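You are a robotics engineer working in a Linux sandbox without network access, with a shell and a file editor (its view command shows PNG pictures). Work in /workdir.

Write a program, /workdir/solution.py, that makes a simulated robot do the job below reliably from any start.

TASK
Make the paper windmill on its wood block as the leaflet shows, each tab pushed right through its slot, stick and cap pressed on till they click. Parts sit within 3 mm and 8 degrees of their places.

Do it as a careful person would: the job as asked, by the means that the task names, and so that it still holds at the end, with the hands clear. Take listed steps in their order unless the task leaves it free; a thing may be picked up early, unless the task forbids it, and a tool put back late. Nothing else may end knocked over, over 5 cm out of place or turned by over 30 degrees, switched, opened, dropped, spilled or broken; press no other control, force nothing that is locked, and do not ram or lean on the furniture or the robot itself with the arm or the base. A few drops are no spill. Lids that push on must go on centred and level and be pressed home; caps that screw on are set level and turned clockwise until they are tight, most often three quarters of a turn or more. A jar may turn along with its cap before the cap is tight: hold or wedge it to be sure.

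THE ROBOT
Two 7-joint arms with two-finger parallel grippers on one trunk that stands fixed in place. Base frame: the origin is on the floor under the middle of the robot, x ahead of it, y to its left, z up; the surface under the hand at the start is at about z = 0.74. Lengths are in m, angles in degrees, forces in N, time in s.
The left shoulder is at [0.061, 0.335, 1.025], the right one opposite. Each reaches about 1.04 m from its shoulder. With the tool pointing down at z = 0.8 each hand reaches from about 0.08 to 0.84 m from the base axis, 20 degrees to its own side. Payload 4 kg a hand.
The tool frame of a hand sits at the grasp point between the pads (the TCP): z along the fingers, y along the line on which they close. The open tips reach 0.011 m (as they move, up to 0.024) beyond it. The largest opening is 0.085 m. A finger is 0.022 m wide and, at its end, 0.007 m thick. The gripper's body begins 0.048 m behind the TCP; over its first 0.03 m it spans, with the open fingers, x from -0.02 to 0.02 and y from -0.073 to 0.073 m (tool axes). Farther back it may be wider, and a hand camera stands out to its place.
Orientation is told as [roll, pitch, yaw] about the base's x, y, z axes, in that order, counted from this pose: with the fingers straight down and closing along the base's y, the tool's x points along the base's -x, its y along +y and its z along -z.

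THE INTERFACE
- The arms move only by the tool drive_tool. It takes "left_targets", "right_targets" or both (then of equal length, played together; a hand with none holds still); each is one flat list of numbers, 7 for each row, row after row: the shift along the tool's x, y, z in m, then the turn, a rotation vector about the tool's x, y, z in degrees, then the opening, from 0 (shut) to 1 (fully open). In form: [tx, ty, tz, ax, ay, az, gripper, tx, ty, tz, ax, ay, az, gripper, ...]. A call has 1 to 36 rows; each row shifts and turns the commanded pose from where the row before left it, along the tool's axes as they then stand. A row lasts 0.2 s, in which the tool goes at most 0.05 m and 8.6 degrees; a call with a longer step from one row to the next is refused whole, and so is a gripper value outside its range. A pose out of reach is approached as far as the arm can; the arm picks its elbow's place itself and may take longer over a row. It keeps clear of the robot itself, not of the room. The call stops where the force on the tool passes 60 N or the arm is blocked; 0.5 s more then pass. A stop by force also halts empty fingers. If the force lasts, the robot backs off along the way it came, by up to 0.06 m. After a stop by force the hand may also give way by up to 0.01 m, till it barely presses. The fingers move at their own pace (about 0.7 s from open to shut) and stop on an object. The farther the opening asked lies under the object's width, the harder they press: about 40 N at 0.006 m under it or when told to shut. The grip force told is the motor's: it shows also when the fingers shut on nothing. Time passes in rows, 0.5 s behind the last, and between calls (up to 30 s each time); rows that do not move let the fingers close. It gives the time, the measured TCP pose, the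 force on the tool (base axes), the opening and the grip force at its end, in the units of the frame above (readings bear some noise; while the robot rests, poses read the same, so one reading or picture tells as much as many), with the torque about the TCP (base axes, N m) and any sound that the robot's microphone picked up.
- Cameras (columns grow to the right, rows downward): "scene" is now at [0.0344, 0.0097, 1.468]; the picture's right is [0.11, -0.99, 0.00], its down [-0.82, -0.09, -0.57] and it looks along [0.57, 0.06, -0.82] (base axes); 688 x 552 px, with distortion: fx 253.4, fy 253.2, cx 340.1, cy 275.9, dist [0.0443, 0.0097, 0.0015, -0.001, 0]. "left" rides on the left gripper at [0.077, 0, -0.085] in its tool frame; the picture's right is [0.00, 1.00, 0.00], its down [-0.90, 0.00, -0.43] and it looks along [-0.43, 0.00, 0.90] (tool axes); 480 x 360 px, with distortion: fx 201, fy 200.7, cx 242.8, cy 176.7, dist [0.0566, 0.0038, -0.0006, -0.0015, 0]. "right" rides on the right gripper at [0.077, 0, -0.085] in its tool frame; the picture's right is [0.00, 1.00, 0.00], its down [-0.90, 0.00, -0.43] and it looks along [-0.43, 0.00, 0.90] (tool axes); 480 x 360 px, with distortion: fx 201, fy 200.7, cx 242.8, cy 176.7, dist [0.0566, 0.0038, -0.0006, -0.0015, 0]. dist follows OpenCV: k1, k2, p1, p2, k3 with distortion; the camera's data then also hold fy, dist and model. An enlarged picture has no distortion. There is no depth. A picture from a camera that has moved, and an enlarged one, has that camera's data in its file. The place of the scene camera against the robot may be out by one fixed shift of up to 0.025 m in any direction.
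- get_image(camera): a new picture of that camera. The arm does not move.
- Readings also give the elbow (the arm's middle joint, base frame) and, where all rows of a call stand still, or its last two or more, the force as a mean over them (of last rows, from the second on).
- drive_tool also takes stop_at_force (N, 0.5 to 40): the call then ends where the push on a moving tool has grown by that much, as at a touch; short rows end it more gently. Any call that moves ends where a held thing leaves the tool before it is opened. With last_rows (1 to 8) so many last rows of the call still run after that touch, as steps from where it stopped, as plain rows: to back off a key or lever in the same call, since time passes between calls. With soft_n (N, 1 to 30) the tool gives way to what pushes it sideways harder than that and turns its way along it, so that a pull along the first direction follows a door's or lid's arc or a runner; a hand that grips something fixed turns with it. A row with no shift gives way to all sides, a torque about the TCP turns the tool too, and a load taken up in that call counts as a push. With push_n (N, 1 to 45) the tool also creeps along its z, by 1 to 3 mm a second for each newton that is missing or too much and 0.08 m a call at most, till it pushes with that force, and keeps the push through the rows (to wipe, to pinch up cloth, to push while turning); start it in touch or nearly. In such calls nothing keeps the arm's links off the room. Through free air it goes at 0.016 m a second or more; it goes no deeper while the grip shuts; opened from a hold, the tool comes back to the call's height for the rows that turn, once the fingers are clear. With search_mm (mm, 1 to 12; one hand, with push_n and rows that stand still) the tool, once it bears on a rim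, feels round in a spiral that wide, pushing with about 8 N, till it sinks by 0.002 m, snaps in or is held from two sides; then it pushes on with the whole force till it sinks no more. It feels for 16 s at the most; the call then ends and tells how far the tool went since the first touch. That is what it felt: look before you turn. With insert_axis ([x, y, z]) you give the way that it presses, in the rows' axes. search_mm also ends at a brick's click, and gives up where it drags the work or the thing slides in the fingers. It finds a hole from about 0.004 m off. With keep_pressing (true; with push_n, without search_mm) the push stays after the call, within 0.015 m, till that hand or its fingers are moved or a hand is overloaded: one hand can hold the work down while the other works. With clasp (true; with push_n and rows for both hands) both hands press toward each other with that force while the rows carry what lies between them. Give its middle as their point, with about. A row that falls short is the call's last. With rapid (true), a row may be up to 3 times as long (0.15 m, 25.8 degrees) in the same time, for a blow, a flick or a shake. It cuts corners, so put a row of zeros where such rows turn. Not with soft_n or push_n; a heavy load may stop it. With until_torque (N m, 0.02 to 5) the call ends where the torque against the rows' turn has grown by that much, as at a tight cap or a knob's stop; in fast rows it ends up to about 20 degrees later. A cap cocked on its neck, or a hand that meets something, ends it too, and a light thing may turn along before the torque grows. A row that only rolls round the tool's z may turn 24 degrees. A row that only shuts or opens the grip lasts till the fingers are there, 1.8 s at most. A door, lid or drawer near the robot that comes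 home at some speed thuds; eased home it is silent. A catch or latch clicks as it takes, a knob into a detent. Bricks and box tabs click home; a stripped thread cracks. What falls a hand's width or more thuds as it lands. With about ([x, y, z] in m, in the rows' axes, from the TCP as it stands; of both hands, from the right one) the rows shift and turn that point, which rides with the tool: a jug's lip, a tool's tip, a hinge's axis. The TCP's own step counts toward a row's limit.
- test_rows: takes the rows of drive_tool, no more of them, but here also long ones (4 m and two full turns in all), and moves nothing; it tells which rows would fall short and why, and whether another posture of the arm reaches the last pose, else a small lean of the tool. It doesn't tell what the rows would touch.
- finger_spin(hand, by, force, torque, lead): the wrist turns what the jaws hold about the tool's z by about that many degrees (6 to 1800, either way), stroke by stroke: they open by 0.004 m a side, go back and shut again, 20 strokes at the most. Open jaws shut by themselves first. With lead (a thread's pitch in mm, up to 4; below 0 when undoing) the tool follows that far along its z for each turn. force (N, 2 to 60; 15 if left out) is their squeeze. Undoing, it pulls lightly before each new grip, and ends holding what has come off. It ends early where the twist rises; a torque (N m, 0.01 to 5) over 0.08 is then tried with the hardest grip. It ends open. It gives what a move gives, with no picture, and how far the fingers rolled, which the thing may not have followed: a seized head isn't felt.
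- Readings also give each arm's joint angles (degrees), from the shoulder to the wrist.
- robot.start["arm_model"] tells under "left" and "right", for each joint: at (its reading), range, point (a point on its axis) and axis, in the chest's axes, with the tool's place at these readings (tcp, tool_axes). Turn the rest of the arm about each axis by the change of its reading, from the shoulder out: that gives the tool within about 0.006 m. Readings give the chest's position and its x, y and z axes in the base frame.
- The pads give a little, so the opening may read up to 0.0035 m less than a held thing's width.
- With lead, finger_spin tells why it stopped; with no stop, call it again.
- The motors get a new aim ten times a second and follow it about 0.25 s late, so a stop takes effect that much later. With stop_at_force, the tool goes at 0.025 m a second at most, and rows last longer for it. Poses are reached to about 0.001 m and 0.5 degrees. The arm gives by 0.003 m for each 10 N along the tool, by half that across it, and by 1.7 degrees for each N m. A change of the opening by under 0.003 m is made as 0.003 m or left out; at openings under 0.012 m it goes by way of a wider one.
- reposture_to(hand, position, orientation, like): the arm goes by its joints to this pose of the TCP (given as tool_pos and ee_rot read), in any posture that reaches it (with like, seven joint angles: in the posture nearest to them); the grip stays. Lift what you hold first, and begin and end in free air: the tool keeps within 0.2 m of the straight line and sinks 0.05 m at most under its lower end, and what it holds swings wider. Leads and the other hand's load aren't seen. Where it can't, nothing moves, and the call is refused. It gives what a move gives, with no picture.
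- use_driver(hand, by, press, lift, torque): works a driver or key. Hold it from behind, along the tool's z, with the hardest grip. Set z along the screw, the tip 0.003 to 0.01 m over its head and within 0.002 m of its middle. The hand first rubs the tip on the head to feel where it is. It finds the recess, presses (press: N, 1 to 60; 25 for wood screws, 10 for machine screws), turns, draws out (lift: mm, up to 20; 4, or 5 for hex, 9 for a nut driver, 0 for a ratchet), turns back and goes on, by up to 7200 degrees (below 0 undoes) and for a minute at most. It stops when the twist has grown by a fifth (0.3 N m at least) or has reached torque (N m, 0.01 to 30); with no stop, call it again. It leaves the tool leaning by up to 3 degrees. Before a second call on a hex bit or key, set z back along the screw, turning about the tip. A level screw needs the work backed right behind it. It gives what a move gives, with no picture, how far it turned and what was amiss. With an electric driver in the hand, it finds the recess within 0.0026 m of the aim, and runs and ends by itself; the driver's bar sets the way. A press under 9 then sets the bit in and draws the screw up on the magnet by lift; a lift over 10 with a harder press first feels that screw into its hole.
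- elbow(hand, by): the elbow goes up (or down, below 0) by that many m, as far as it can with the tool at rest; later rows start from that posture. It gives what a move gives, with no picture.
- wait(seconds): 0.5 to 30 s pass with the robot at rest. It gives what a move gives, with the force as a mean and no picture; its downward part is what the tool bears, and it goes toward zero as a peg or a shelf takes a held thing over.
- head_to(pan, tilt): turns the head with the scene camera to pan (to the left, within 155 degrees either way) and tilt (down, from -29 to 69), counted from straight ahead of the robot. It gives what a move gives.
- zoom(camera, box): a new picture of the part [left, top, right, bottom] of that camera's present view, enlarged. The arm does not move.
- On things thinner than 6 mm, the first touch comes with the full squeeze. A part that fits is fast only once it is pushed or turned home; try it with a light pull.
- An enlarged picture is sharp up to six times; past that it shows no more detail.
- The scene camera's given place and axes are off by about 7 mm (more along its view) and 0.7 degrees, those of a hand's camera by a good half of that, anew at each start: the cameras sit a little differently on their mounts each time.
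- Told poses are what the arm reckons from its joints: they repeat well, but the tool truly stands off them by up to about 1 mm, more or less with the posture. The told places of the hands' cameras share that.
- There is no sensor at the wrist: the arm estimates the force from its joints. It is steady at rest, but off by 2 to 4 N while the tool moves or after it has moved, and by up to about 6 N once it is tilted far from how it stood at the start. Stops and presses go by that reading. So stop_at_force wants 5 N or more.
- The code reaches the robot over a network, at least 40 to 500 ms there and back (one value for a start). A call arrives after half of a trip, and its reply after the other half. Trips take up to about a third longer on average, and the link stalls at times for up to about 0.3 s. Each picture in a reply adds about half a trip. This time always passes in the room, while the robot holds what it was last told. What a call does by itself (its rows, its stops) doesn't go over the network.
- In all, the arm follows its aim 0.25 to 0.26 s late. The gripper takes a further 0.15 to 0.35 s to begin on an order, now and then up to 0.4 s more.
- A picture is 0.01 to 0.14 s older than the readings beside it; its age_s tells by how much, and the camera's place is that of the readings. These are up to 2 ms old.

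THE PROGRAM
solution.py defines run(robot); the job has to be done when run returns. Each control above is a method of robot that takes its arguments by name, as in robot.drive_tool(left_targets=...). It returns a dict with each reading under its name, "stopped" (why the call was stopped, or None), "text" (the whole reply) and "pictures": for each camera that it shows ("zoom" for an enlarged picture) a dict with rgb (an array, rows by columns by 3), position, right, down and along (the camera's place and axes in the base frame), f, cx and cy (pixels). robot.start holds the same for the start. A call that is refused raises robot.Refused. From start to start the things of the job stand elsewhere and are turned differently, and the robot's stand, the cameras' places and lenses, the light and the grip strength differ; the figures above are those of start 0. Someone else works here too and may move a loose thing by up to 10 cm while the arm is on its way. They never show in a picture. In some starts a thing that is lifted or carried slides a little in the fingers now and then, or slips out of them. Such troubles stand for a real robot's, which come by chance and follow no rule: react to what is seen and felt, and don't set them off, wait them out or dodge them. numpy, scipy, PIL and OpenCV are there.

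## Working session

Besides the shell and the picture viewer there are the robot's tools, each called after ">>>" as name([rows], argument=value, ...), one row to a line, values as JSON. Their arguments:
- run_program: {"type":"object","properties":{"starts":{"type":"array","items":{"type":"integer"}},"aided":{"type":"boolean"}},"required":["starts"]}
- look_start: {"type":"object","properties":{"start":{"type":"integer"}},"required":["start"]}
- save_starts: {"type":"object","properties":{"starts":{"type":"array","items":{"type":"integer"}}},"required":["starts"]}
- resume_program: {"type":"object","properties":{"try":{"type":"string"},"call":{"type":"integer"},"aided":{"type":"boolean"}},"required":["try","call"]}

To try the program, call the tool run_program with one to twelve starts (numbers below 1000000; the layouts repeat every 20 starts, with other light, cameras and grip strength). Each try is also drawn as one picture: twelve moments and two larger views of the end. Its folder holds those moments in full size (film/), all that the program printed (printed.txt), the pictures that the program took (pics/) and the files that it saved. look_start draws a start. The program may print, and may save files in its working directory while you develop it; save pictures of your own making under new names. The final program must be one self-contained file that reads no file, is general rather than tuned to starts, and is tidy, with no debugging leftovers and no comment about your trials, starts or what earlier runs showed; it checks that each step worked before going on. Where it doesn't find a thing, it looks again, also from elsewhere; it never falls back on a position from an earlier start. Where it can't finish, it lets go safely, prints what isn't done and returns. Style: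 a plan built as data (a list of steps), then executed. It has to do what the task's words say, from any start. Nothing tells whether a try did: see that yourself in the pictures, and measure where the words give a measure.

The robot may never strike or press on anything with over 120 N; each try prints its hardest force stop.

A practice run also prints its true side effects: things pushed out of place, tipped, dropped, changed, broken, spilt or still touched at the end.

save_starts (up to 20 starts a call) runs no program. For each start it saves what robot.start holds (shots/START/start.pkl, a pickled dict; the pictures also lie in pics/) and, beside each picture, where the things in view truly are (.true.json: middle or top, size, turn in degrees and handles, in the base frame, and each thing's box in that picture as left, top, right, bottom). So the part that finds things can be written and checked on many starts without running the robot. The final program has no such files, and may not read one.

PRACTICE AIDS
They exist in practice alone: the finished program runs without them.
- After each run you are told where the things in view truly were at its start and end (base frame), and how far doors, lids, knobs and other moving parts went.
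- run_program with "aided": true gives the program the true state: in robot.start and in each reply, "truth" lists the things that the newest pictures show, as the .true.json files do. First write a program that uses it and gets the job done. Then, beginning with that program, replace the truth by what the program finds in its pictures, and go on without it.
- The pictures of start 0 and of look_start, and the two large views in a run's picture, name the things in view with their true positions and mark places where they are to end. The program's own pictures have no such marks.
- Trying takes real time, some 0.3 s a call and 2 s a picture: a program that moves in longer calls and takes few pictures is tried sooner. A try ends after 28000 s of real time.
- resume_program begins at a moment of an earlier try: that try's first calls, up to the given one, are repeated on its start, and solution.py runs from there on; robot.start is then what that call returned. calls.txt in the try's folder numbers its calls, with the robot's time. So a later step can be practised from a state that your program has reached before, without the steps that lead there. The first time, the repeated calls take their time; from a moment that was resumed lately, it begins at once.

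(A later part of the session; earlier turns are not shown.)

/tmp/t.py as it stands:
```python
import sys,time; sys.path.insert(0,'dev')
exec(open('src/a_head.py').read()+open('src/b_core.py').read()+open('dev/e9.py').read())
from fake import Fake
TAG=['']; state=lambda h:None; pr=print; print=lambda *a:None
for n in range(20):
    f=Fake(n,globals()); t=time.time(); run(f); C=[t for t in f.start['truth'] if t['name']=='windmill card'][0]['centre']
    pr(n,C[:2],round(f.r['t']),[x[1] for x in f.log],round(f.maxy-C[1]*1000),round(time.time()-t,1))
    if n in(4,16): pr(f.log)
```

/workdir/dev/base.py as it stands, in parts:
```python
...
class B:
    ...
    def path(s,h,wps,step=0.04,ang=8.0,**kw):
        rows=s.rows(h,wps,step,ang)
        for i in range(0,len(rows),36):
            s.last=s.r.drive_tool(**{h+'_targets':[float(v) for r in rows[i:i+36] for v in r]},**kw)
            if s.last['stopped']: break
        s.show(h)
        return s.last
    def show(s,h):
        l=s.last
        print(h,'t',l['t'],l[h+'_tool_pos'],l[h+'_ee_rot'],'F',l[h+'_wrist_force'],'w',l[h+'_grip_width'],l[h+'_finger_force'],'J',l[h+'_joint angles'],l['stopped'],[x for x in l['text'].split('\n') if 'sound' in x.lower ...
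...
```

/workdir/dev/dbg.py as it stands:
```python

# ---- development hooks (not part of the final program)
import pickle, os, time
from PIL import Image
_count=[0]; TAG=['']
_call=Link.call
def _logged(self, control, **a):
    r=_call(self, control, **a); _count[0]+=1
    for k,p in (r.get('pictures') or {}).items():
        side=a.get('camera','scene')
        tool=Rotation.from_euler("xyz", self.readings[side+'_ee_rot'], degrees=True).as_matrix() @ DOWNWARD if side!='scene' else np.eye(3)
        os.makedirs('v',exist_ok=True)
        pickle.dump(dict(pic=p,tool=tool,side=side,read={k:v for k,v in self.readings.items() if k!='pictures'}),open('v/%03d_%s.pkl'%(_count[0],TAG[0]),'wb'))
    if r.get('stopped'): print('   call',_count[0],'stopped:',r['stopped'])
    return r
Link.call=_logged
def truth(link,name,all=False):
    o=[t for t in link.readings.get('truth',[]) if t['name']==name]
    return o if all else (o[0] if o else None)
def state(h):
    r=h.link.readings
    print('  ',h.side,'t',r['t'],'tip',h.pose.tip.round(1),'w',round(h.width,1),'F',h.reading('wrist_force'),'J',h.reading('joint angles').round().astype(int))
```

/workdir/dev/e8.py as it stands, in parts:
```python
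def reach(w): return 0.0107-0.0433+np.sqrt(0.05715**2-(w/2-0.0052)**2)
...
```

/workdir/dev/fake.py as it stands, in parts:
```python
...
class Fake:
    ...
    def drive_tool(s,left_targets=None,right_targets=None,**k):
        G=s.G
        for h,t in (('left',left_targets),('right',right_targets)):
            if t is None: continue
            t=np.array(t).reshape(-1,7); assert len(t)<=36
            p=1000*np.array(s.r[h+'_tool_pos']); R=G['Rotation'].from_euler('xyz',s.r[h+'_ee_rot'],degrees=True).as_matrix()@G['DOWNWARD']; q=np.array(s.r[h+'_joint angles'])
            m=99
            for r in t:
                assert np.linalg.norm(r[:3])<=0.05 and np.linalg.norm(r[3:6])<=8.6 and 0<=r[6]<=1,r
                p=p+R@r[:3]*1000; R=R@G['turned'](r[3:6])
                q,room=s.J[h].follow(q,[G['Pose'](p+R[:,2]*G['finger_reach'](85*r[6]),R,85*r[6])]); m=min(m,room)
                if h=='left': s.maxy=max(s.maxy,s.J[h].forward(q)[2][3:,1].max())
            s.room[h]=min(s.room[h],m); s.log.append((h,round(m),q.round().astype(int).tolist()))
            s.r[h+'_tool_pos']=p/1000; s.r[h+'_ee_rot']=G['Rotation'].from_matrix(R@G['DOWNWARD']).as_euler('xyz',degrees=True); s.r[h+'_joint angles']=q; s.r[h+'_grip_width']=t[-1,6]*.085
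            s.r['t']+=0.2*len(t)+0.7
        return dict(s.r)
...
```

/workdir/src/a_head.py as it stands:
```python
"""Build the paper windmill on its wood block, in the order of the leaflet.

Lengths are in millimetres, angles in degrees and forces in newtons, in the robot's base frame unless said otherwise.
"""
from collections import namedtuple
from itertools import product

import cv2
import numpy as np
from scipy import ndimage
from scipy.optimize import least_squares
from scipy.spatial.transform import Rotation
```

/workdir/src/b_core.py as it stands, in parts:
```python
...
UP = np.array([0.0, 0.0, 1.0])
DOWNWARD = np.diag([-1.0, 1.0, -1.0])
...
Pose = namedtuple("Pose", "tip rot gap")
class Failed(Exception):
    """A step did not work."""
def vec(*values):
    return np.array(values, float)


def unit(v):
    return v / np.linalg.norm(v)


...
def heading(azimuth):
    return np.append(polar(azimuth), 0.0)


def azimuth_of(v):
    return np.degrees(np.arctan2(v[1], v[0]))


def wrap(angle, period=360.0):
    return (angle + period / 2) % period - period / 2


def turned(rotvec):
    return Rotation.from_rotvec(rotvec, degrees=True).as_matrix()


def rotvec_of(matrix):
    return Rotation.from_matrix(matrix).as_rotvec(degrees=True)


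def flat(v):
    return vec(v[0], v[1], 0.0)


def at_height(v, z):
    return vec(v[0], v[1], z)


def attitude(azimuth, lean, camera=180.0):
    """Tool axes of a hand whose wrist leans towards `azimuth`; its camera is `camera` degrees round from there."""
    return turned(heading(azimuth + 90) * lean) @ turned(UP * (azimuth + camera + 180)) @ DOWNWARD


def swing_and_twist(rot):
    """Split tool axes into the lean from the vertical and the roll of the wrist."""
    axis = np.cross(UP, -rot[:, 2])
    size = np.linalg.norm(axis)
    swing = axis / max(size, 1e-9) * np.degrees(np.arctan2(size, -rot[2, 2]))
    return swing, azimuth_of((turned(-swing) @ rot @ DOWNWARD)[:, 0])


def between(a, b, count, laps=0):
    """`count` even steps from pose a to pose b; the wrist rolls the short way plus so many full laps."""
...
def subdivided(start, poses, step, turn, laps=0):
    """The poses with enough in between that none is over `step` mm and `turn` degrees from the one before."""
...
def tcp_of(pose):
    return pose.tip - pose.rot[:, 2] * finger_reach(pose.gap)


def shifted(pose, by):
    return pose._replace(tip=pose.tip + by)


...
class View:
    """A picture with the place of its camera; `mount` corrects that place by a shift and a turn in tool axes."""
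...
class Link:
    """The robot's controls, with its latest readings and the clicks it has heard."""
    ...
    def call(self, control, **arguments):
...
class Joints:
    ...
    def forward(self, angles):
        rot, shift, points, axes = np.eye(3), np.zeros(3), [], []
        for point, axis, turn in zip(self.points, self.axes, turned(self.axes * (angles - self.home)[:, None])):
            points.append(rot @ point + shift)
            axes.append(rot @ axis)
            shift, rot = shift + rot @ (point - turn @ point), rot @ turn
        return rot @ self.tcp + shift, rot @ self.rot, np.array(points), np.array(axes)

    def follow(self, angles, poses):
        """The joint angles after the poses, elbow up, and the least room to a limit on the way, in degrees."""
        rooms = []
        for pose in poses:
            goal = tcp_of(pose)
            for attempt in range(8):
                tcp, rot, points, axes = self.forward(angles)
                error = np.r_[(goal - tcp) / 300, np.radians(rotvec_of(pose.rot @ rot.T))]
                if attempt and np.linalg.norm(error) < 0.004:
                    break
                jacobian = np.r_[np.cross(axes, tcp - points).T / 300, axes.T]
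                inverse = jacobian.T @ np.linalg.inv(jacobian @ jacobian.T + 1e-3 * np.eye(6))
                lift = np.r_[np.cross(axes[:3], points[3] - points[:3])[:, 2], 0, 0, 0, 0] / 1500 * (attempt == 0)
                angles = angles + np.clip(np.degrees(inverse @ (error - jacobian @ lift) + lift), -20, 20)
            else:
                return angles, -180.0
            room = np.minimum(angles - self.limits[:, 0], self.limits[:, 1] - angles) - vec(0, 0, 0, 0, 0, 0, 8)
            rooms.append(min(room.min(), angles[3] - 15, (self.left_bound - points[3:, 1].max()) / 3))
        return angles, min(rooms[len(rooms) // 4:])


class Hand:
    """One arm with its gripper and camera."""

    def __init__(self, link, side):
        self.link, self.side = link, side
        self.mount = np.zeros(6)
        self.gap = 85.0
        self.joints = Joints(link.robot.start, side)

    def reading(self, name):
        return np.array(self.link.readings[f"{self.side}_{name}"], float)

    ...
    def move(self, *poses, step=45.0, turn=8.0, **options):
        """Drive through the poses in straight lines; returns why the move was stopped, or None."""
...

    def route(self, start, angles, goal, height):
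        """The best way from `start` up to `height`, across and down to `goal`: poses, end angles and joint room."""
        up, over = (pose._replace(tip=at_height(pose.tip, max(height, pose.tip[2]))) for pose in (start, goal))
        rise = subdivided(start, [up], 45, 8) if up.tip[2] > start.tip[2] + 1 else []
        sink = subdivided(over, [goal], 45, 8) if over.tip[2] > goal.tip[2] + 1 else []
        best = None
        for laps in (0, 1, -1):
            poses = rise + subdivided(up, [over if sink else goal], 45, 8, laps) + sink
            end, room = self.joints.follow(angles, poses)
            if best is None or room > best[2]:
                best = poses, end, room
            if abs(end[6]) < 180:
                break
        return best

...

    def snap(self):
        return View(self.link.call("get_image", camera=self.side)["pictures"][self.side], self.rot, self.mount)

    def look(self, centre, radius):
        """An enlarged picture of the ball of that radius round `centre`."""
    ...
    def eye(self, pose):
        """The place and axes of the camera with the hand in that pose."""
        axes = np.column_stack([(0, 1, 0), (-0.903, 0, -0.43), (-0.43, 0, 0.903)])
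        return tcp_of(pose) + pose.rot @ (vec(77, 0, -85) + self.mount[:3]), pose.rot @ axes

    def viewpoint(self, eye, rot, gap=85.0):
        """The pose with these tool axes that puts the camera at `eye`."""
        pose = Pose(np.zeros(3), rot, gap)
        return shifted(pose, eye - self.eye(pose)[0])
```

```bash
cd /workdir; python3 - <<'EOF'
s=open('src/b_core.py').read()
a=s.index('    def follow(self, angles, poses)'); b=s.index('class Hand:')
s=s[:a]+'''    def room(self, angles):
        """How far, in degrees, a posture is from the joints' limits, a stretched elbow and the bound on the left."""
        to_limits = np.minimum(angles - self.limits[:, 0], self.limits[:, 1] - angles) - vec(10, 0, 10, 0, 15, 0, 10)
        return min(to_limits.min(), angles[3] - 15, (self.left_bound - self.forward(angles)[2][3:, 1].max()) / 3 + 10)

    def follow(self, angles, poses):
        """The joint angles at each of the poses, with the elbow kept up; cut short at a pose out of reach."""
        track = []
        for pose in poses:
            goal = tcp_of(pose)
            for attempt in range(10):
                tcp, rot, points, axes = self.forward(angles)
                error = np.r_[(goal - tcp) / 300, np.radians(rotvec_of(pose.rot @ rot.T))]
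                if attempt and np.linalg.norm(error) < 0.004:
                    break
                jacobian = np.r_[np.cross(axes, tcp - points).T / 300, axes.T]
                inverse = jacobian.T @ np.linalg.inv(jacobian @ jacobian.T + 1e-3 * np.eye(6))
                lift = np.r_[np.cross(axes[:3], points[3] - points[:3])[:, 2], 0, 0, 0, 0] / 1500 * (attempt == 0)
                angles = angles + np.clip(np.degrees(inverse @ (error - jacobian @ lift) + lift), -20, 20)
            else:
                break
            track.append(angles)
        return track

    def room_along(self, angles, poses):
        """The least room on the way through the poses; the way out of a tight start is not counted."""
        track = self.follow(angles, poses)
        if len(track) < len(poses):
            return -180.0
        rooms = np.array([self.room(q) for q in track])
        return (rooms if rooms.min() < self.room(angles) - 2 else rooms[-1:]).min()

    def posture(self, goal):
        """The plain elbow-up posture for a pose, or None where it is out of reach."""
        wrist = tcp_of(goal) - 310 * goal.rot[:, 2] - self.points[1]
        angles = vec(-azimuth_of(wrist) * -self.axes[0, 2], 25, 0, 85, 0, 70, 0)
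        tcp, rot = self.forward(angles)[:2]
        poses = between(Pose(tcp, rot, 85.0), goal, 10)
        track = self.follow(angles, poses)
        if len(track) < len(poses):
            return None
        plain = wrap(track[-1])
        flipped = wrap(plain * vec(1, 1, 1, 1, 1, -1, 1) + vec(0, 0, 0, 0, 180, 0, 180))
        return plain if self.room(plain) > min(10, self.room(flipped)) else flipped

    def ease(self, *poses):
        """The least room that the plain postures for these poses have."""
        postures = [self.posture(pose) for pose in poses]
        return min(-180.0 if q is None else self.room(q) for q in postures)


'''+s[b:]
a=s.index('    def route(self'); b=s.index('    def snap(self)')
s=s[:a]+'''    def ways(self, start, goal):
        """Ways from pose to pose: direct or by way of an upright hand, with the wrist rolling either way."""
        for laps in (0, 1, -1):
            yield subdivided(start, [goal], 45, 8, laps)
            half = between(start, goal, 2, laps)[0]
            out = flat(half.tip - self.joints.points[1])
            upright = Pose(half.tip + unit(out) * (np.clip(np.linalg.norm(out), 400, 600) - np.linalg.norm(out)),
                           turned(-swing_and_twist(half.rot)[0]) @ half.rot, half.gap)
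            if abs(wrap(swing_and_twist(goal.rot)[1] - swing_and_twist(start.rot)[1]) + 360 * laps) < 350:
                yield subdivided(start, [upright, goal], 45, 8)

    def travel(self, goal, height=-np.inf):
        """Go up to `height`, across and down to `goal`, and come to rest there."""
        up, over = (pose._replace(tip=at_height(pose.tip, max(height, pose.tip[2]))) for pose in (self.pose, goal))
        rise = subdivided(self.pose, [up], 45, 8) if height > self.pose.tip[2] + 2 else []
        sink = subdivided(over, [goal], 45, 8)
        angles = self.reading("joint angles")
        enough = min(8, self.joints.ease(goal) - 5)
        left = max((rise + way + sink for way in self.ways(up, over)),
                   key=lambda poses: min(self.joints.room_along(angles, poses), 20) - len(poses) / 4)
        while left and self.joints.room_along(self.reading("joint angles"), left) > max(enough, -5):
            count = len(left) if len(left) <= 24 else 16
            stopped = self.move(*left[:count], step=47, turn=8.4)
            if stopped:
                raise Failed(f"the {self.side} hand was stopped on its way: {stopped}")
            left = left[count:]
        if not self.is_at(goal):
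            self.rearrange(goal, height)

    def is_at(self, pose):
        return np.linalg.norm(self.pose.tip - pose.tip) < 4 and np.linalg.norm(rotvec_of(self.rot @ pose.rot.T)) < 2

    def rearrange(self, goal, height):
        """Go to `goal` by the joints, which gets the arm out of an awkward posture."""
        up, over = (pose._replace(tip=at_height(pose.tip, max(height + 50, pose.tip[2])), gap=self.gap) for pose in (self.pose, goal))
        like = self.joints.posture(over)
        if like is None:
            raise Failed(f"a pose is out of the {self.side} hand's reach")
        self.move(up)
        self.link.call("reposture_to", hand=self.side, position=(tcp_of(over) / 1000).tolist(), like=like.tolist(),
                       orientation=Rotation.from_matrix(over.rot @ DOWNWARD).as_euler("xyz", degrees=True).tolist())
        self.move(goal, goal)
        if not self.is_at(goal):
            raise Failed(f"the {self.side} hand did not get to where it was sent")

'''+s[b:]
s=s.replace("-azimuth_of(wrist) * -self.axes[0, 2]","azimuth_of(wrist) * self.axes[0, 2]")
open('src/b_core.py','w').write(s)
s=open('dev/fake.py').read()
s=s.replace("q,room=s.J[h].follow(q,[G['Pose'](p+R[:,2]*G['finger_reach'](85*r[6]),R,85*r[6])]); m=min(m,room)","tr=s.J[h].follow(q,[G['Pose'](p+R[:,2]*G['finger_reach'](85*r[6]),R,85*r[6])]); q=tr[0] if tr else q; m=min(m,s.J[h].room(q) if tr else -180)")
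s+='''    def reposture_to(s,hand,position,orientation,like):
        s.r[hand+'_tool_pos']=position; s.r[hand+'_ee_rot']=orientation; s.r[hand+'_joint angles']=like; s.log.append((hand,'R',np.round(like).astype(int).tolist())); s.r['t']+=8
        return dict(s.r)
'''
open('dev/fake.py','w').write(s)
EOF
cat > /tmp/t2.py <<'EOF'
import sys,time; sys.path.insert(0,'dev')
exec(open('src/a_head.py').read()+open('src/b_core.py').read())
from fake import Fake
np.set_printoptions(linewidth=200)
seen=set()
for n in (4,10,11,5,16,6,0):
    f=Fake(n,globals()); C=1000*np.array([t for t in f.start['truth'] if t['name']=='windmill card'][0]['centre'])
    L=Link(f); l=Hand(L,'left'); r=Hand(L,'right'); l.joints.left_bound=C[1]+430
    E=lambda h,p,R,g=20:int(h.joints.ease(Pose(p,R,g)))
    pin=at_height(C+vec(0,-240,0),806)
    print(n,C)
    print('  stick pick/place',[(a,E(l,C+vec(42,165,-10),attitude(180,a)),E(l,pin+vec(0,-100,0),attitude(90,a))) for a in (15,20,25,30,37,45)])
    print('  bead place',[(a,E(l,pin,attitude(a,37))) for a in range(45,226,22)])
    print('  clamp',[(a,E(l,pin,attitude(a,43,0))) for a in (80,95,110,125,140)])
    print('  fold',[(a,[E(r,pin+heading(a)*u,attitude(a,t,90)) for u,t in ((135,35),(40,35),(40,5))]) for a in (-60,-70,-80,-110)])
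    for cam in (90,-90): print('  pinch',cam,[(a,[E(l,C+vec(-57,85,z),attitude(a,t,cam)) for z,t in ((0,57),(50,80))],E(l,pin+turned(UP*(a-90))@vec(-57,85,20),attitude(a,88,cam))) for a in (60,75,90,105,120)])
    print('  cal',[int(l.joints.ease(l.viewpoint(C-200*l.eye(Pose(C,R,85))[1][:,2],R))) for R in (attitude(90,30,0),attitude(0,0,10),attitude(90,37),attitude(-90,30),attitude(150,30,60))])
EOF
python3 /tmp/t2.py
```

```text
4 [425. 115. 776.]
  stick pick/place [(15, 15, 55), (20, 10, 61), (25, 5, 62), (30, 0, 58), (37, -6, 52), (45, -12, 47)]
  bead place [(45, 56), (67, 55), (89, 39), (111, 29), (133, 26), (155, 31), (177, 43), (199, 60), (221, 47)]
  clamp [(80, 42), (95, 32), (110, 25), (125, 22), (140, 20)]
  fold [(-60, [50, 46, 36]), (-70, [47, 38, 34]), (-80, [37, 31, 32]), (-110, [7, 9, 26])]
  pinch 90 [(60, [38, 16], 19), (75, [30, 19], 32), (90, [19, 15], -10), (105, [7, -2], 2), (120, [-5, -24], -23)]
  pinch -90 [(60, [23, 11], 36), (75, [9, -5], 41), (90, [-6, -21], 22), (105, [-28, -37], 7), (120, [-18, -50], -3)]
  cal [24, 40, 25, 38, -1]
10 [425.  15. 776.]
  stick pick/place [(15, 21, 28), (20, 16, 37), (25, 11, 45), (30, 6, 52), (37, 1, 59), (45, -4, 63)]
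  bead place [(45, 38), (67, 61), (89, 53), (111, 44), (133, 42), (155, 50), (177, 64), (199, 43), (221, 9)]
  clamp [(80, 54), (95, 45), (110, 39), (125, 35), (140, 37)]
  fold [(-60, [43, 48, 32]), (-70, [50, 41, 30]), (-80, [44, 34, 28]), (-110, [16, 13, 21])]
  pinch 90 [(60, [39, 22], 25), (75, [26, 19], -6), (90, [13, 4], -10), (105, [-57, -13], 15), (120, [-35, -72], 6)]
  pinch -90 [(60, [11, -1], 41), (75, [-5, -20], 36), (90, [-28, -38], 27), (105, [-15, -50], 3), (120, [-11, -38], -3)]
  cal [27, 51, 19, 28, 9]
11 [575. 165. 776.]
  stick pick/place [(15, 43, 33), (20, 37, 39), (25, 32, 45), (30, 27, 50), (37, 20, 55), (45, 14, 60)]
  bead place [(45, 15), (67, 45), (89, 63), (111, 49), (133, 41), (155, 41), (177, 49), (199, 64), (221, 42)]
  clamp [(80, 60), (95, 55), (110, 45), (125, 38), (140, 35)]
  fold [(-60, [29, 42, 57]), (-70, [43, 52, 60]), (-80, [55, 62, 62]), (-110, [31, 37, 57])]
  pinch 90 [(60, [19, -2], 5), (75, [30, 10], 21), (90, [31, 15], 35), (105, [34, 19], 3), (120, [-27, 16], 10)]
  pinch -90 [(60, [29, 6], 13), (75, [31, 19], 37), (90, [21, 6], 44), (105, [10, -5], 29), (120, [-9, -16], 15)]
  cal [55, 57, 46, 36, 20]
5 [575.  65. 776.]
  stick pick/place [(15, 45, -180), (20, 40, 10), (25, 34, 21), (30, 29, 29), (37, 22, 38), (45, 16, 45)]
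  bead place [(45, -180), (67, 31), (89, 54), (111, 60), (133, 54), (155, 57), (177, 60), (199, 39), (221, -7)]
  clamp [(80, 50), (95, 64), (110, 55), (125, 50), (140, 47)]
  fold [(-60, [23, 38, 60]), (-70, [35, 47, 62]), (-80, [47, 56, 59]), (-110, [36, 38, 51])]
  pinch 90 [(60, [25, 5], 11), (75, [34, 18], 28), (90, [31, 15], -2), (105, [-42, 11], -1), (120, [-40, -62], 22)]
  pinch -90 [(60, [28, 17], 15), (75, [15, 2], 42), (90, [3, -12], 34), (105, [-14, -26], 32), (120, [-3, -32], 16)]
  cal [55, 52, 32, 20, 26]
16 [525. -35. 776.]
  stick pick/place [(15, 42, -180), (20, 37, -180), (25, 32, -11), (30, 27, 12), (37, 21, 26), (45, 16, 36)]
  bead place [(45, -180), (67, 25), (89, 49), (111, 62), (133, 64), (155, 58), (177, 41), (199, 4), (221, -180)]
  clamp [(80, 47), (95, 60), (110, 61), (125, 56), (140, 59)]
  fold [(-60, [24, 39, 52]), (-70, [34, 46, 49]), (-80, [44, 54, 47]), (-110, [36, 33, 39])]
  pinch 90 [(60, [35, 17], 21), (75, [34, 19], 1), (90, [-52, 8], -10), (105, [-53, -80], 23), (120, [-23, -74], 16)]
  pinch -90 [(60, [12, 0], 26), (75, [-2, -16], 35), (90, [-20, -32], 23), (105, [-19, -41], 0), (120, [-57, -21], 27)]
  cal [49, 50, 18, -9, 29]
6 [525.  15. 776.]
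  stick pick/place [(15, 38, -180), (20, 33, 8), (25, 28, 21), (30, 23, 30), (37, 17, 40), (45, 11, 48)]
  bead place [(45, -11), (67, 37), (89, 58), (111, 59), (133, 55), (155, 60), (177, 55), (199, 30), (221, -180)]
  clamp [(80, 55), (95, 61), (110, 53), (125, 49), (140, 48)]
  fold [(-60, [29, 42, 52]), (-70, [39, 50, 50]), (-80, [49, 54, 47]), (-110, [31, 30, 40])]
  pinch 90 [(60, [33, 13], 18), (75, [34, 19], 4), (90, [31, 13], -8), (105, [-52, -73], 7), (120, [-39, -72], 11)]
  pinch -90 [(60, [18, 6], 29), (75, [4, -10], 40), (90, [-11, -26], 28), (105, [-39, -39], 28), (120, [-180, -31], 21)]
  cal [46, 54, 23, 18, 23]
0 [525. 165. 776.]
  stick pick/place [(15, 33, 46), (20, 28, 52), (25, 22, 56), (30, 17, 61), (37, 11, 63), (45, 5, 58)]
  bead place [(45, 35), (67, 58), (89, 53), (111, 40), (133, 33), (155, 34), (177, 43), (199, 59), (221, 50)]
  clamp [(80, 57), (95, 45), (110, 35), (125, 30), (140, 25)]
  fold [(-60, [39, 50, 60]), (-70, [50, 59, 57]), (-80, [55, 51, 54]), (-110, [22, 28, 47])]
  pinch 90 [(60, [24, 2], 9), (75, [34, 13], 24), (90, [31, 15], 36), (105, [27, 19], 0), (120, [14, 8], 9)]
  pinch -90 [(60, [36, 14], 21), (75, [26, 14], 42), (90, [16, 0], 39), (105, [3, -11], 21), (120, [-17, -22], 8)]
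  cal [44, 54, 44, 42, 12]
```

```bash
cd /workdir; cat > dev/e9.py <<'EOF'
def run(robot):
    L=Link(robot); l=Hand(L,'left'); r=Hand(L,'right')
    T={}
    for t in robot.start['truth']: T.setdefault(t['name'],[]).append(np.array(t.get('centre',[0,0,0]))*1000)
    C=T['windmill card'][0]; l.joints.left_bound=C[1]+430
    r.travel(Pose(vec(400,-450,1050),attitude(0,0,90),85))
    TAG[0]='scene'; L.call('zoom',camera='scene',box=[190,190,490,380])
    def view(at,rot,dist,ahead=0):
        p=l.viewpoint(at,rot); ax=l.eye(p)[1]
        d=unit(ax[:,2]-ahead*ax[:,1])
        q=shifted(p,-d*dist); l.travel(q); state(l)
    TAG[0]='cal'
    for rot in (attitude(90,30,0),attitude(0,0,90),attitude(0,0,0),attitude(0,0,-90),attitude(80,35)):
        view(C,rot,220,0.15); l.look(C,85)
    TAG[0]='survey'
    view(C+vec(0,200,-25),attitude(180,5),360,0.0); l.snap()
    TAG[0]='stick'
    S=C+vec(2,165,-10)
    view(S+vec(10,0,0),attitude(180,15),200,0.1); l.look(S,80); l.look(S+vec(40,0,0),35)
    view(S+vec(10,0,0),attitude(-90,20),200,0.1); l.look(S,80); l.look(S+vec(-60,0,15),30)
    TAG[0]='part'
    for P in T.get('hub bead',[])+T.get('pin cap',[]):
        q=max((l.viewpoint(P+UP*190,attitude(a,37)) for a in range(-120,181,30)),key=l.joints.ease); l.travel(q); state(l); l.look(P,25)
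    TAG[0]='pegs'
    G=at_height(C+vec(0,-340,0),791)
    for off in ((0,0),(0,45),(-40,20)):
        q=l.viewpoint(G+vec(*off,170),attitude(90,37)); l.travel(q); print(np.round(l.pose.tip-q.tip,2)); state(l); l.look(G,45)
    l.snap()
EOF
sed -i 's/if n in(4,16): pr(f.log)//' /tmp/t.py; python3 /tmp/t.py; cat src/a_head.py src/b_core.py dev/dbg.py dev/e9.py > solution.py
```

```text
0 [0.525, 0.165] 39 [31, 23, 47, 53, 53, 53, 49, 26, 28, 34, 39, 46, 60, 59, 54] 338 1.2
1 [0.475, 0.065] 40 [34, 26, 40, 53, 53, 44, 45, 20, 22, 44, 41, 43, 49, 59, 63, 60] 384 1.2
2 [0.475, 0.115] 39 [32, 14, 38, 48, 48, 44, 45, 18, 20, 50, 48, 49, 54, 61, 56, 52] 359 1.2
3 [0.525, 0.115] 44 [29, 24, 46, 48, 57, 56, 54, 49, 27, 29, 58, 43, 48, 55, 64, 61] 410 1.3
4 [0.425, 0.115] 41 [34, 26, 29, 39, 39, 34, 35, 10, 12, 39, 32, 34, 43, 45, 48, 45] 349 1.3
5 [0.575, 0.065] 38 [28, 21, 46, 47, 49, 54, 44, 37, 40, 50, 51, 61, 37, 46, 48] 369 1.2
6 [0.525, 0.015] 39 [29, 17, 49, 49, 52, 55, 48, 31, 34, 50, 48, 51, 38, 48, 50] 403 1.3
7 [0.425, 0.115] 41 [33, 18, 29, 39, 40, 34, 35, 10, 12, 39, 22, 25, 45, 50, 48, 45] 356 1.3
8 [0.525, 0.115] 39 [29, 23, 48, 56, 56, 54, 49, 27, 29, 43, 30, 35, 57, 64, 61] 364 1.3
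9 [0.475, 0.015] 44 [28, 25, 39, 43, 50, 55, 45, 46, 23, 26, 35, 37, 51, 49, 58, 60] 430 1.3
10 [0.425, 0.015] 47 [29, 8, 35, 46, 51, 52, 'R', 35, 36, 16, 18, 43, 46, 44, 47, 58, 63, 62] 395 1.2
11 [0.575, 0.165] 39 [35, 34, 53, 54, 52, 53, 44, 35, 37, 49, 38, 42, 54, 60, 63] 403 1.3
12 [0.425, 0.015] 40 [31, 25, 34, 51, 51, 35, 36, 16, 18, 20, 21, 27, 44, 58, 63, 62] 418 1.3
13 [0.575, 0.115] 39 [34, 20, 49, 50, 52, 55, 44, 36, 38, 43, 47, 62, 46, 53, 56] 345 1.3
14 [0.425, 0.065] 40 [33, 18, 31, 45, 45, 34, 35, 12, 14, 38, 29, 33, 53, 60, 55, 53] 378 1.3
15 [0.425, 0.015] 45 [30, 19, 30, 34, 49, 51, 35, 36, 16, 18, 42, 19, 22, 45, 58, 63, 62] 445 1.3
16 [0.525, -0.035] 44 [25, 15, 50, 44, 45, 48, 52, 46, 35, 38, 47, 29, 34, 24, 37, 39] 422 1.3
17 [0.525, 0.115] 39 [34, 31, 48, 55, 57, 54, 49, 27, 29, 36, 34, 39, 49, 57, 65, 61] 355 1.2
18 [0.475, 0.015] 43 [26, 12, 38, 43, 54, 56, 45, 46, 23, 26, 38, 40, 47, 49, 58, 60] 415 1.3
19 [0.475, 0.065] 44 [28, 3, 37, 40, 53, 53, 44, 45, 20, 22, 53, 55, 49, 49, 59, 63, 60] 394 1.3
```

>>> run_program(starts=[4,5,16], aided=true)

```text
start 4: the program ran to its end; ended at 42 s after 34 calls; force stops 0; side effects: none; picture: runs/017_start4/film.png
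truly, at the start (base frame, m): hub bead middle [0.46, 0.38, 0.757], turned -51.0 degrees; hub bead middle [0.402, 0.241, 0.757], turned 129.0 degrees; windmill card middle [0.425, 0.115, 0.776], turned -45.0 degrees; pinned stick middle [0.427, 0.28, 0.781], turned 0.0 degrees; pin cap middle [0.491, 0.447, 0.749], turned -54.0 degrees; windmill card fourth tip middle [0.371, 0.029, 0.776], turned to -0.0 degrees (shut 149.0, open 0.0); windmill card fourth vane middle [0.411, 0.043, 0.776], turned to -0.0 degrees (shut 80.0, open 0.0); paper windmill board middle [0.425, -0.005, 0.765], turned -90.0 degrees; windmill card third vane middle [0.353, 0.129, 0.776], turned to -0.0 degrees (shut 80.0, open 0.0); windmill card first tip middle [0.511, 0.061, 0.776], turned to -0.0 degrees (shut 149.0, open 0.0); windmill card first vane middle [0.497, 0.101, 0.776], turned to -0.0 degrees (shut 80.0, open 0.0); windmill card third tip middle [0.339, 0.169, 0.776], turned to -0.0 degrees (shut 149.0, open 0.0); windmill card second vane middle [0.439, 0.187, 0.776], turned to -0.0 degrees (shut 80.0, open 0.0); windmill card second tip middle [0.479, 0.201, 0.776], turned to -0.0 degrees (shut 149.0, open 0.0); bamboo handle middle [0.425, -0.298, 0.791], turned -90.0 degrees; paper windmill leaflet middle [0.748, -0.047, 0.873], turned -88.0 degrees
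truly, at the end (base frame, m): hub bead middle [0.46, 0.38, 0.757], turned -51.0 degrees; hub bead middle [0.402, 0.241, 0.757], turned 129.0 degrees; windmill card middle [0.425, 0.115, 0.776], turned -45.0 degrees; pinned stick middle [0.427, 0.28, 0.781], turned 0.0 degrees; pin cap middle [0.491, 0.447, 0.749], turned -54.0 degrees; bamboo handle middle [0.425, -0.298, 0.791], turned -90.0 degrees; paper windmill board middle [0.425, -0.005, 0.765], turned -90.0 degrees; windmill card fourth tip middle [0.371, 0.029, 0.776], turned to -0.0 degrees (shut 149.0, open 0.0); windmill card fourth vane middle [0.411, 0.043, 0.776], turned to -0.0 degrees (shut 80.0, open 0.0); windmill card first tip middle [0.511, 0.061, 0.776], turned to -0.0 degrees (shut 149.0, open 0.0); windmill card first vane middle [0.497, 0.101, 0.776], turned to -0.0 degrees (shut 80.0, open 0.0); windmill card third vane middle [0.353, 0.129, 0.776], turned to -0.0 degrees (shut 80.0, open 0.0); windmill card third tip middle [0.339, 0.169, 0.776], turned to -0.0 degrees (shut 149.0, open 0.0); paper windmill leaflet middle [0.748, -0.047, 0.873], turned -88.0 degrees; windmill card second vane middle [0.439, 0.187, 0.776], turned to -0.0 degrees (shut 80.0, open 0.0); windmill card second tip middle [0.479, 0.201, 0.776], turned to -0.0 degrees (shut 149.0, open 0.0)
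truly, parts that move: windmill card fourth tip turns from 149 (shut) to 0 (open) degrees: -0 at the start, -0 to -0 on the way, -0 at the end; windmill card fourth vane turns from 80 (shut) to 0 (open) degrees: -0 at the start, -0 to -0 on the way, -0 at the end; windmill card third vane turns from 80 (shut) to 0 (open) degrees: -0 at the start, -0 to -0 on the way, -0 at the end; windmill card first tip turns from 149 (shut) to 0 (open) degrees: -0 at the start, -0 to -0 on the way, -0 at the end; windmill card first vane turns from 80 (shut) to 0 (open) degrees: -0 at the start, -0 to -0 on the way, -0 at the end; windmill card third tip turns from 149 (shut) to 0 (open) degrees: -0 at the start, -0 to -0 on the way, -0 at the end; windmill card second vane turns from 80 (shut) to 0 (open) degrees: -0 at the start, -0 to -0 on the way, -0 at the end; windmill card second tip turns from 149 (shut) to 0 (open) degrees: -0 at the start, -0 to -0 on the way, -0 at the end
   left t 6.6 tip [425.3 162.  881.9] w 85.1 F [-0.1 -0.6 -1.2] J [ 22  26  29 119 -54  56 -47]
   left t 8.4 tip [425.2 101.3 890.1] w 85.1 F [-0.9  0.2  0.1] J [ 67  33  53 103 -30  59 -93]
   left t 11.8 tip [411.9 115.  891.7] w 85.1 F [-0.1 -0.2 -0.8] J [ 52  25  29 106 -15  53 -16]
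   left t 15.1 tip [424.6 127.6 890.3] w 85.1 F [0.  0.4 0.1] J [ 33  24   6 105  -3  51  64]
   left t 17.1 tip [438.6 190.3 862.5] w 85.1 F [-0.1 -1.3 -1.4] J [-26  36 -28 111 -25  46 120]
   left t 20.8 tip [482.7 315.8 985.9] w 85.1 F [ 0.2 -0.4 -1.6] J [ 7 15  6 99 -2 62  0]
   left t 22.6 tip [402.6 279.5 853.7] w 85.1 F [-0.1  1.3 -1.5] J [ 16  14   6 135   4  17 -13]
   left t 26.1 tip [438.6 239.9 849.5] w 85.1 F [ 0.3  0.8 -0.2] J [  56   36   42  108   -6   50 -105]
   left t 28.2 tip [460.5 377.2 824.1] w 85.1 F [ 2.  -1.7  1. ] J [  42   55   49   94   -8   66 -116]
   left t 30.0 tip [402.6 236.8 824.6] w 85.1 F [1.2 0.9 0. ] J [  69   49   46  107   -1   55 -117]
   left t 32.1 tip [493.2 443.5 815.8] w 85.1 F [ 2.  -0.3  0.3] J [  33   58   49   89   -7   63 -110]
[ 0.35  0.26 -0.48]
   left t 39.3 tip [ 425.3 -220.8  837.8] w 85.1 F [-0.2 -0.1 -3.2] J [ 22  52 -39  91  11  17  39]
[0.33 0.44 0.74]
   left t 40.4 tip [ 425.3 -175.7  839. ] w 85.1 F [ 0.9 -1.3 -2.2] J [ 14  51 -43  97  12  16  42]
[-0.   -0.04  0.32]
   left t 41.7 tip [ 385.  -201.1  838.6] w 85.1 F [ 0.  -0.5 -1. ] J [ 22  48 -39 100  10  11  37]

start 5: the program ran to its end; ended at 41 s after 33 calls; force stops 0; side effects: none; picture: runs/017_start5/film.png
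truly, at the start (base frame, m): hub bead middle [0.543, 0.384, 0.748], turned -178.0 degrees; hub bead middle [0.64, 0.303, 0.757], turned 37.0 degrees; windmill card middle [0.575, 0.065, 0.776], turned -45.0 degrees; pinned stick middle [0.577, 0.23, 0.781], turned 0.0 degrees; pin cap middle [0.71, 0.324, 0.76], turned 125.0 degrees; windmill card fourth tip middle [0.521, -0.021, 0.776], turned to -0.0 degrees (shut 149.0, open 0.0); windmill card third vane middle [0.503, 0.079, 0.776], turned to -0.0 degrees (shut 80.0, open 0.0); windmill card third tip middle [0.489, 0.119, 0.776], turned to -0.0 degrees (shut 149.0, open 0.0); windmill card fourth vane middle [0.561, -0.007, 0.776], turned to -0.0 degrees (shut 80.0, open 0.0); windmill card second vane middle [0.589, 0.137, 0.776], turned to -0.0 degrees (shut 80.0, open 0.0); paper windmill board middle [0.575, -0.055, 0.765], turned -90.0 degrees; windmill card second tip middle [0.629, 0.152, 0.776], turned to -0.0 degrees (shut 149.0, open 0.0); windmill card first vane middle [0.647, 0.051, 0.776], turned to -0.0 degrees (shut 80.0, open 0.0)
truly, at the end (base frame, m): hub bead middle [0.543, 0.384, 0.748], turned -178.0 degrees; hub bead middle [0.64, 0.303, 0.757], turned 37.0 degrees; windmill card middle [0.575, 0.065, 0.776], turned -45.0 degrees; pinned stick middle [0.577, 0.23, 0.781], turned 0.0 degrees; pin cap middle [0.71, 0.324, 0.76], turned 125.0 degrees; bamboo handle middle [0.575, -0.348, 0.791], turned -90.0 degrees; paper windmill board middle [0.575, -0.055, 0.765], turned -90.0 degrees; windmill card fourth tip middle [0.521, -0.021, 0.776], turned to -0.0 degrees (shut 149.0, open 0.0); windmill card fourth vane middle [0.561, -0.007, 0.776], turned to -0.0 degrees (shut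 80.0, open 0.0); windmill card first tip middle [0.661, 0.011, 0.776], turned to -0.0 degrees (shut 149.0, open 0.0); windmill card first vane middle [0.647, 0.051, 0.776], turned to -0.0 degrees (shut 80.0, open 0.0); windmill card third vane middle [0.503, 0.079, 0.776], turned to -0.0 degrees (shut 80.0, open 0.0); windmill card third tip middle [0.489, 0.119, 0.776], turned to -0.0 degrees (shut 149.0, open 0.0); paper windmill leaflet middle [0.898, -0.128, 0.873], turned -95.0 degrees; windmill card second vane middle [0.589, 0.137, 0.776], turned to -0.0 degrees (shut 80.0, open 0.0); windmill card second tip middle [0.629, 0.152, 0.776], turned to -0.0 degrees (shut 149.0, open 0.0)
truly, parts that move: windmill card fourth tip turns from 149 (shut) to 0 (open) degrees: -0 at the start, -0 to -0 on the way, -0 at the end; windmill card third vane turns from 80 (shut) to 0 (open) degrees: -0 at the start, -0 to -0 on the way, -0 at the end; windmill card third tip turns from 149 (shut) to 0 (open) degrees: -0 at the start, -0 to -0 on the way, -0 at the end; windmill card fourth vane turns from 80 (shut) to 0 (open) degrees: -0 at the start, -0 to -0 on the way, -0 at the end; windmill card second vane turns from 80 (shut) to 0 (open) degrees: -0 at the start, -0 to -0 on the way, -0 at the end; windmill card second tip turns from 149 (shut) to 0 (open) degrees: -0 at the start, -0 to -0 on the way, -0 at the end; windmill card first vane turns from 80 (shut) to 0 (open) degrees: -0 at the start, -0 to -0 on the way, -0 at the end; windmill card first tip turns from 149 (shut) to 0 (open) degrees: -0 at the start, -0 to -0 on the way, -0 at the end
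   left t 6.8 tip [574.4 111.6 881.1] w 85.2 F [-1.3  0.3  1.2] J [ 21  41  25  88 -53  65 -63]
   left t 8.6 tip [575.8  52.  891.3] w 85.2 F [-0.7  0.8  0.5] J [  46   48   38   68  -29   73 -100]
   left t 12.0 tip [562.3  65.  891.7] w 85.2 F [-1.  -1.5  3.2] J [ 37  42  17  73 -12  67 -19]
   left t 15.4 tip [574.6  77.7 890.5] w 85.2 F [ 0.4 -0.2  0.5] J [24 42 -4 71  4 66 61]
   left t 17.5 tip [588.4 140.8 862.6] w 85.2 F [-1.9 -0.2  0.6] J [-14  50 -27  79 -17  59 105]
   left t 21.5 tip [633.3 263.8 986.7] w 85.2 F [-1.  -0.7  2.2] J [15 35 15 67 -8 74  0]
   left t 23.3 tip [553.  230.9 853. ] w 85.2 F [-0.1 -1.2  0.7] J [ 23  30  14 108  -8  29  -6]
   left t 26.8 tip [587.8 188.9 849.2] w 85.2 F [1.9 0.7 1.4] J [ 49  55  49  73 -19  70 -96]
   left t 29.1 tip [542.7 380.3 815.5] w 85.2 F [ 1.9 -0.8  0.6] J [ 47  58  55  96 -10  49 -91]
   left t 30.9 tip [638.7 298.7 823.6] w 85.2 F [0.9 2.1 0. ] J [ 50  56  49  92  -3  37 -77]
   left t 32.3 tip [707.6 321.8 827.5] w 85.2 F [1.8 0.9 0.9] J [ 40  59  46  78  -4  42 -73]
[ 2.34 -0.93 -0.99]
   left t 37.6 tip [ 577.3 -272.   837.2] w 85.2 F [-1.2  1.6  0.4] J [ 28  66 -29  51  -4  43  56]
[-0.2  -0.13  0.51]
   left t 39.0 tip [ 574.8 -226.2  838.7] w 85.2 F [-0.8  1.3  0.4] J [ 22  62 -32  61  -4  40  60]
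[0.1  0.07 0.21]
   left t 40.3 tip [ 535.1 -251.   838.4] w 85.2 F [-0.7  2.  -0.9] J [ 26  60 -31  66  -4  35  56]

start 16: the program ran to its end; ended at 53 s after 34 calls; force stops 0; side effects: none; picture: runs/017_start16/film.png
truly, at the start (base frame, m): hub bead middle [0.632, 0.124, 0.757], turned -21.0 degrees; hub bead middle [0.39, 0.177, 0.757], turned 87.0 degrees; windmill card middle [0.525, -0.035, 0.776], turned -45.0 degrees; pinned stick middle [0.527, 0.13, 0.781], turned 0.0 degrees; pin cap middle [0.659, 0.19, 0.76], turned 156.0 degrees; windmill card fourth tip middle [0.471, -0.121, 0.776], turned to -0.0 degrees (shut 149.0, open 0.0); windmill card fourth vane middle [0.511, -0.107, 0.776], turned to -0.0 degrees (shut 80.0, open 0.0); windmill card third vane middle [0.453, -0.021, 0.776], turned to -0.0 degrees (shut 80.0, open 0.0); paper windmill board middle [0.525, -0.155, 0.765], turned -90.0 degrees; windmill card third tip middle [0.439, 0.019, 0.776], turned to -0.0 degrees (shut 149.0, open 0.0); windmill card first tip middle [0.611, -0.089, 0.776], turned to -0.0 degrees (shut 149.0, open 0.0); windmill card first vane middle [0.597, -0.049, 0.776], turned to -0.0 degrees (shut 80.0, open 0.0); windmill card second vane middle [0.539, 0.037, 0.776], turned to -0.0 degrees (shut 80.0, open 0.0); windmill card second tip middle [0.579, 0.051, 0.776], turned to -0.0 degrees (shut 149.0, open 0.0); bamboo handle middle [0.525, -0.448, 0.791], turned -90.0 degrees
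truly, at the end (base frame, m): hub bead middle [0.632, 0.124, 0.757], turned -21.0 degrees; hub bead middle [0.39, 0.177, 0.757], turned 87.0 degrees; windmill card middle [0.525, -0.035, 0.776], turned -45.0 degrees; pinned stick middle [0.527, 0.13, 0.781], turned 0.0 degrees; pin cap middle [0.659, 0.19, 0.76], turned 156.0 degrees; bamboo handle middle [0.525, -0.448, 0.791], turned -90.0 degrees; paper windmill board middle [0.525, -0.155, 0.765], turned -90.0 degrees; windmill card fourth tip middle [0.471, -0.121, 0.776], turned to -0.0 degrees (shut 149.0, open 0.0); windmill card fourth vane middle [0.511, -0.107, 0.776], turned to -0.0 degrees (shut 80.0, open 0.0); windmill card first tip middle [0.611, -0.089, 0.776], turned to -0.0 degrees (shut 149.0, open 0.0); windmill card first vane middle [0.597, -0.049, 0.776], turned to -0.0 degrees (shut 80.0, open 0.0); windmill card third vane middle [0.453, -0.021, 0.776], turned to -0.0 degrees (shut 80.0, open 0.0); windmill card third tip middle [0.439, 0.019, 0.776], turned to -0.0 degrees (shut 149.0, open 0.0); paper windmill leaflet middle [0.862, -0.224, 0.873], turned -75.0 degrees; windmill card second vane middle [0.539, 0.037, 0.776], turned to -0.0 degrees (shut 80.0, open 0.0); windmill card second tip middle [0.579, 0.051, 0.776], turned to -0.0 degrees (shut 149.0, open 0.0)
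truly, parts that move: windmill card fourth tip turns from 149 (shut) to 0 (open) degrees: -0 at the start, -0 to -0 on the way, -0 at the end; windmill card fourth vane turns from 80 (shut) to 0 (open) degrees: -0 at the start, -0 to -0 on the way, -0 at the end; windmill card third vane turns from 80 (shut) to 0 (open) degrees: -0 at the start, -0 to -0 on the way, -0 at the end; windmill card third tip turns from 149 (shut) to 0 (open) degrees: -0 at the start, -0 to -0 on the way, -0 at the end; windmill card first tip turns from 149 (shut) to 0 (open) degrees: -0 at the start, -0 to -0 on the way, -0 at the end; windmill card first vane turns from 80 (shut) to 0 (open) degrees: -0 at the start, -0 to -0 on the way, -0 at the end; windmill card second vane turns from 80 (shut) to 0 (open) degrees: -0 at the start, -0 to -0 on the way, -0 at the end; windmill card second tip turns from 149 (shut) to 0 (open) degrees: -0 at the start, -0 to -0 on the way, -0 at the end
   left t 12.2 tip [524.3  11.5 881.6] w 85.2 F [1.5 0.7 1. ] J [ 28  37  14  94 -49  52 -75]
   left t 14.4 tip [524.6 -48.1 890.8] w 85.2 F [ 0.7 -1.2  0.9] J [  53   48   32   65  -24   73 -114]
   left t 18.1 tip [511.9 -35.1 891.6] w 85.2 F [ 3.6 -1.3 -0.1] J [ 44  44  10  69  -7  68 -34]
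   left t 21.9 tip [525.8 -21.7 889.4] w 85.2 F [ 1.1 -0.5  1.7] J [ 31  45 -13  68  10  68  47]
   left t 24.4 tip [537.   40.2 863.2] w 85.2 F [ 1.1 -0.4  2.3] J [ -9  49 -37  88 -11  46  91]
   left t 28.6 tip [582.4 164.8 985.5] w 85.2 F [ 1.9 -1.5 -0.6] J [ 22  31   7  74  -2  70 -16]
   left t 30.7 tip [503.5 131.  852.4] w 85.2 F [ 1.6 -1.2  1. ] J [ 36  28  10 110   5  29 -31]
   left t 34.8 tip [537.3  89.2 849.7] w 85.2 F [ 1.7 -1.7  0.9] J [  55   53   39   71  -13   73 -111]
   left t 37.6 tip [630.  120.8 824.5] w 85.2 F [ 0.8 -0.3 -1.3] J [ 57  60  41  70   2  59 -95]
   left t 40.2 tip [389.5 175.1 823.8] w 85.2 F [ 2.7 -1.2 -0.2] J [  76   52   47  101   -5   62 -121]
   left t 42.8 tip [658.2 186.5 826.2] w 85.2 F [ 2.  -0.8 -1.3] J [ 51  59  40  74   4  53 -90]
[-2.09  1.06  0.32]
   left t 48.4 tip [ 522.9 -370.   838.6] w 85.2 F [ 0.3 -0.1  0.4] J [ 39  70 -30  40   3  45  45]
[-0.07 -0.74  0.02]
   left t 50.0 tip [ 524.9 -326.8  838.3] w 85.2 F [ 1.9 -1.5  1. ] J [ 34  66 -32  52   2  40  47]
[-0.24  0.06  1.02]
   left t 51.7 tip [ 484.8 -351.   839.3] w 85.2 F [ 2.4 -0.8  1. ] J [ 37  64 -30  55   3  36  44]
```

```bash
ls /workdir/runs/017_start4/ /workdir/runs/017_start4/v
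```

```text
/workdir/runs/017_start4/:
calls.txt
film
film.png
pics
printed.txt
solution.py
v

/workdir/runs/017_start4/v:
002_scene.pkl
004_cal.pkl
006_cal.pkl
008_cal.pkl
010_cal.pkl
012_cal.pkl
014_survey.pkl
016_stick.pkl
017_stick.pkl
019_stick.pkl
020_stick.pkl
022_part.pkl
024_part.pkl
026_part.pkl
029_pegs.pkl
031_pegs.pkl
033_pegs.pkl
034_pegs.pkl
```

```bash
cd /workdir; cat > dev/lib.py <<'EOF'
import glob,pickle,sys,os
from PIL import Image, ImageDraw
for _f in sorted(glob.glob('/workdir/src/*.py')): exec(compile(open(_f).read(),_f,'exec'))
np.set_printoptions(linewidth=200,suppress=True,precision=2)
def files(run,tag=''): return sorted(glob.glob(f'/workdir/runs/{run}*/v/*{tag}.pkl'))
def load(f,mount=np.zeros(6)):
    d=pickle.load(open(f,'rb')); v=View(d['pic'],d['tool'],mount); v.read=d['read']; v.name=os.path.basename(f)[:-4]; v.side=d['side']; return v
def sheet(ims,cols,scale=1,names=None,out='/tmp/m.png'):
    ims=[Image.fromarray(np.clip(i,0,255).astype(np.uint8)).convert('RGB') for i in ims]
    ims=[i.resize((int(i.width*scale),int(i.height*scale)),Image.LANCZOS) for i in ims]
    w=max(i.width for i in ims); h=max(i.height for i in ims); M=Image.new('RGB',(w*cols,h*((len(ims)+cols-1)//cols)))
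    for k,i in enumerate(ims):
        if names: ImageDraw.Draw(i).text((3,3),names[k],fill=(0,255,0))
        M.paste(i,((k%cols)*w,(k//cols)*h))
    M.save(out)
EOF
cat > dev/show.py <<'EOF'
exec(open('/workdir/dev/lib.py').read())
# show.py run cols scale [tag|a-b ...]
fs=[]
for t in sys.argv[4:] or ['']:
    if t[0:1].isdigit():
        a,b=(t.split('-')*2)[:2]; fs+=[f for f in files(sys.argv[1]) if int(a)<=int(os.path.basename(f)[:3])<=int(b)]
    else: fs+=files(sys.argv[1],t)
vs=[load(f) for f in fs]; sheet([v.rgb for v in vs],int(sys.argv[2]),float(sys.argv[3]),[v.name for v in vs])
EOF
python3 dev/show.py 017_start4 4 0.75 4-40
```

```text
(no output)
```

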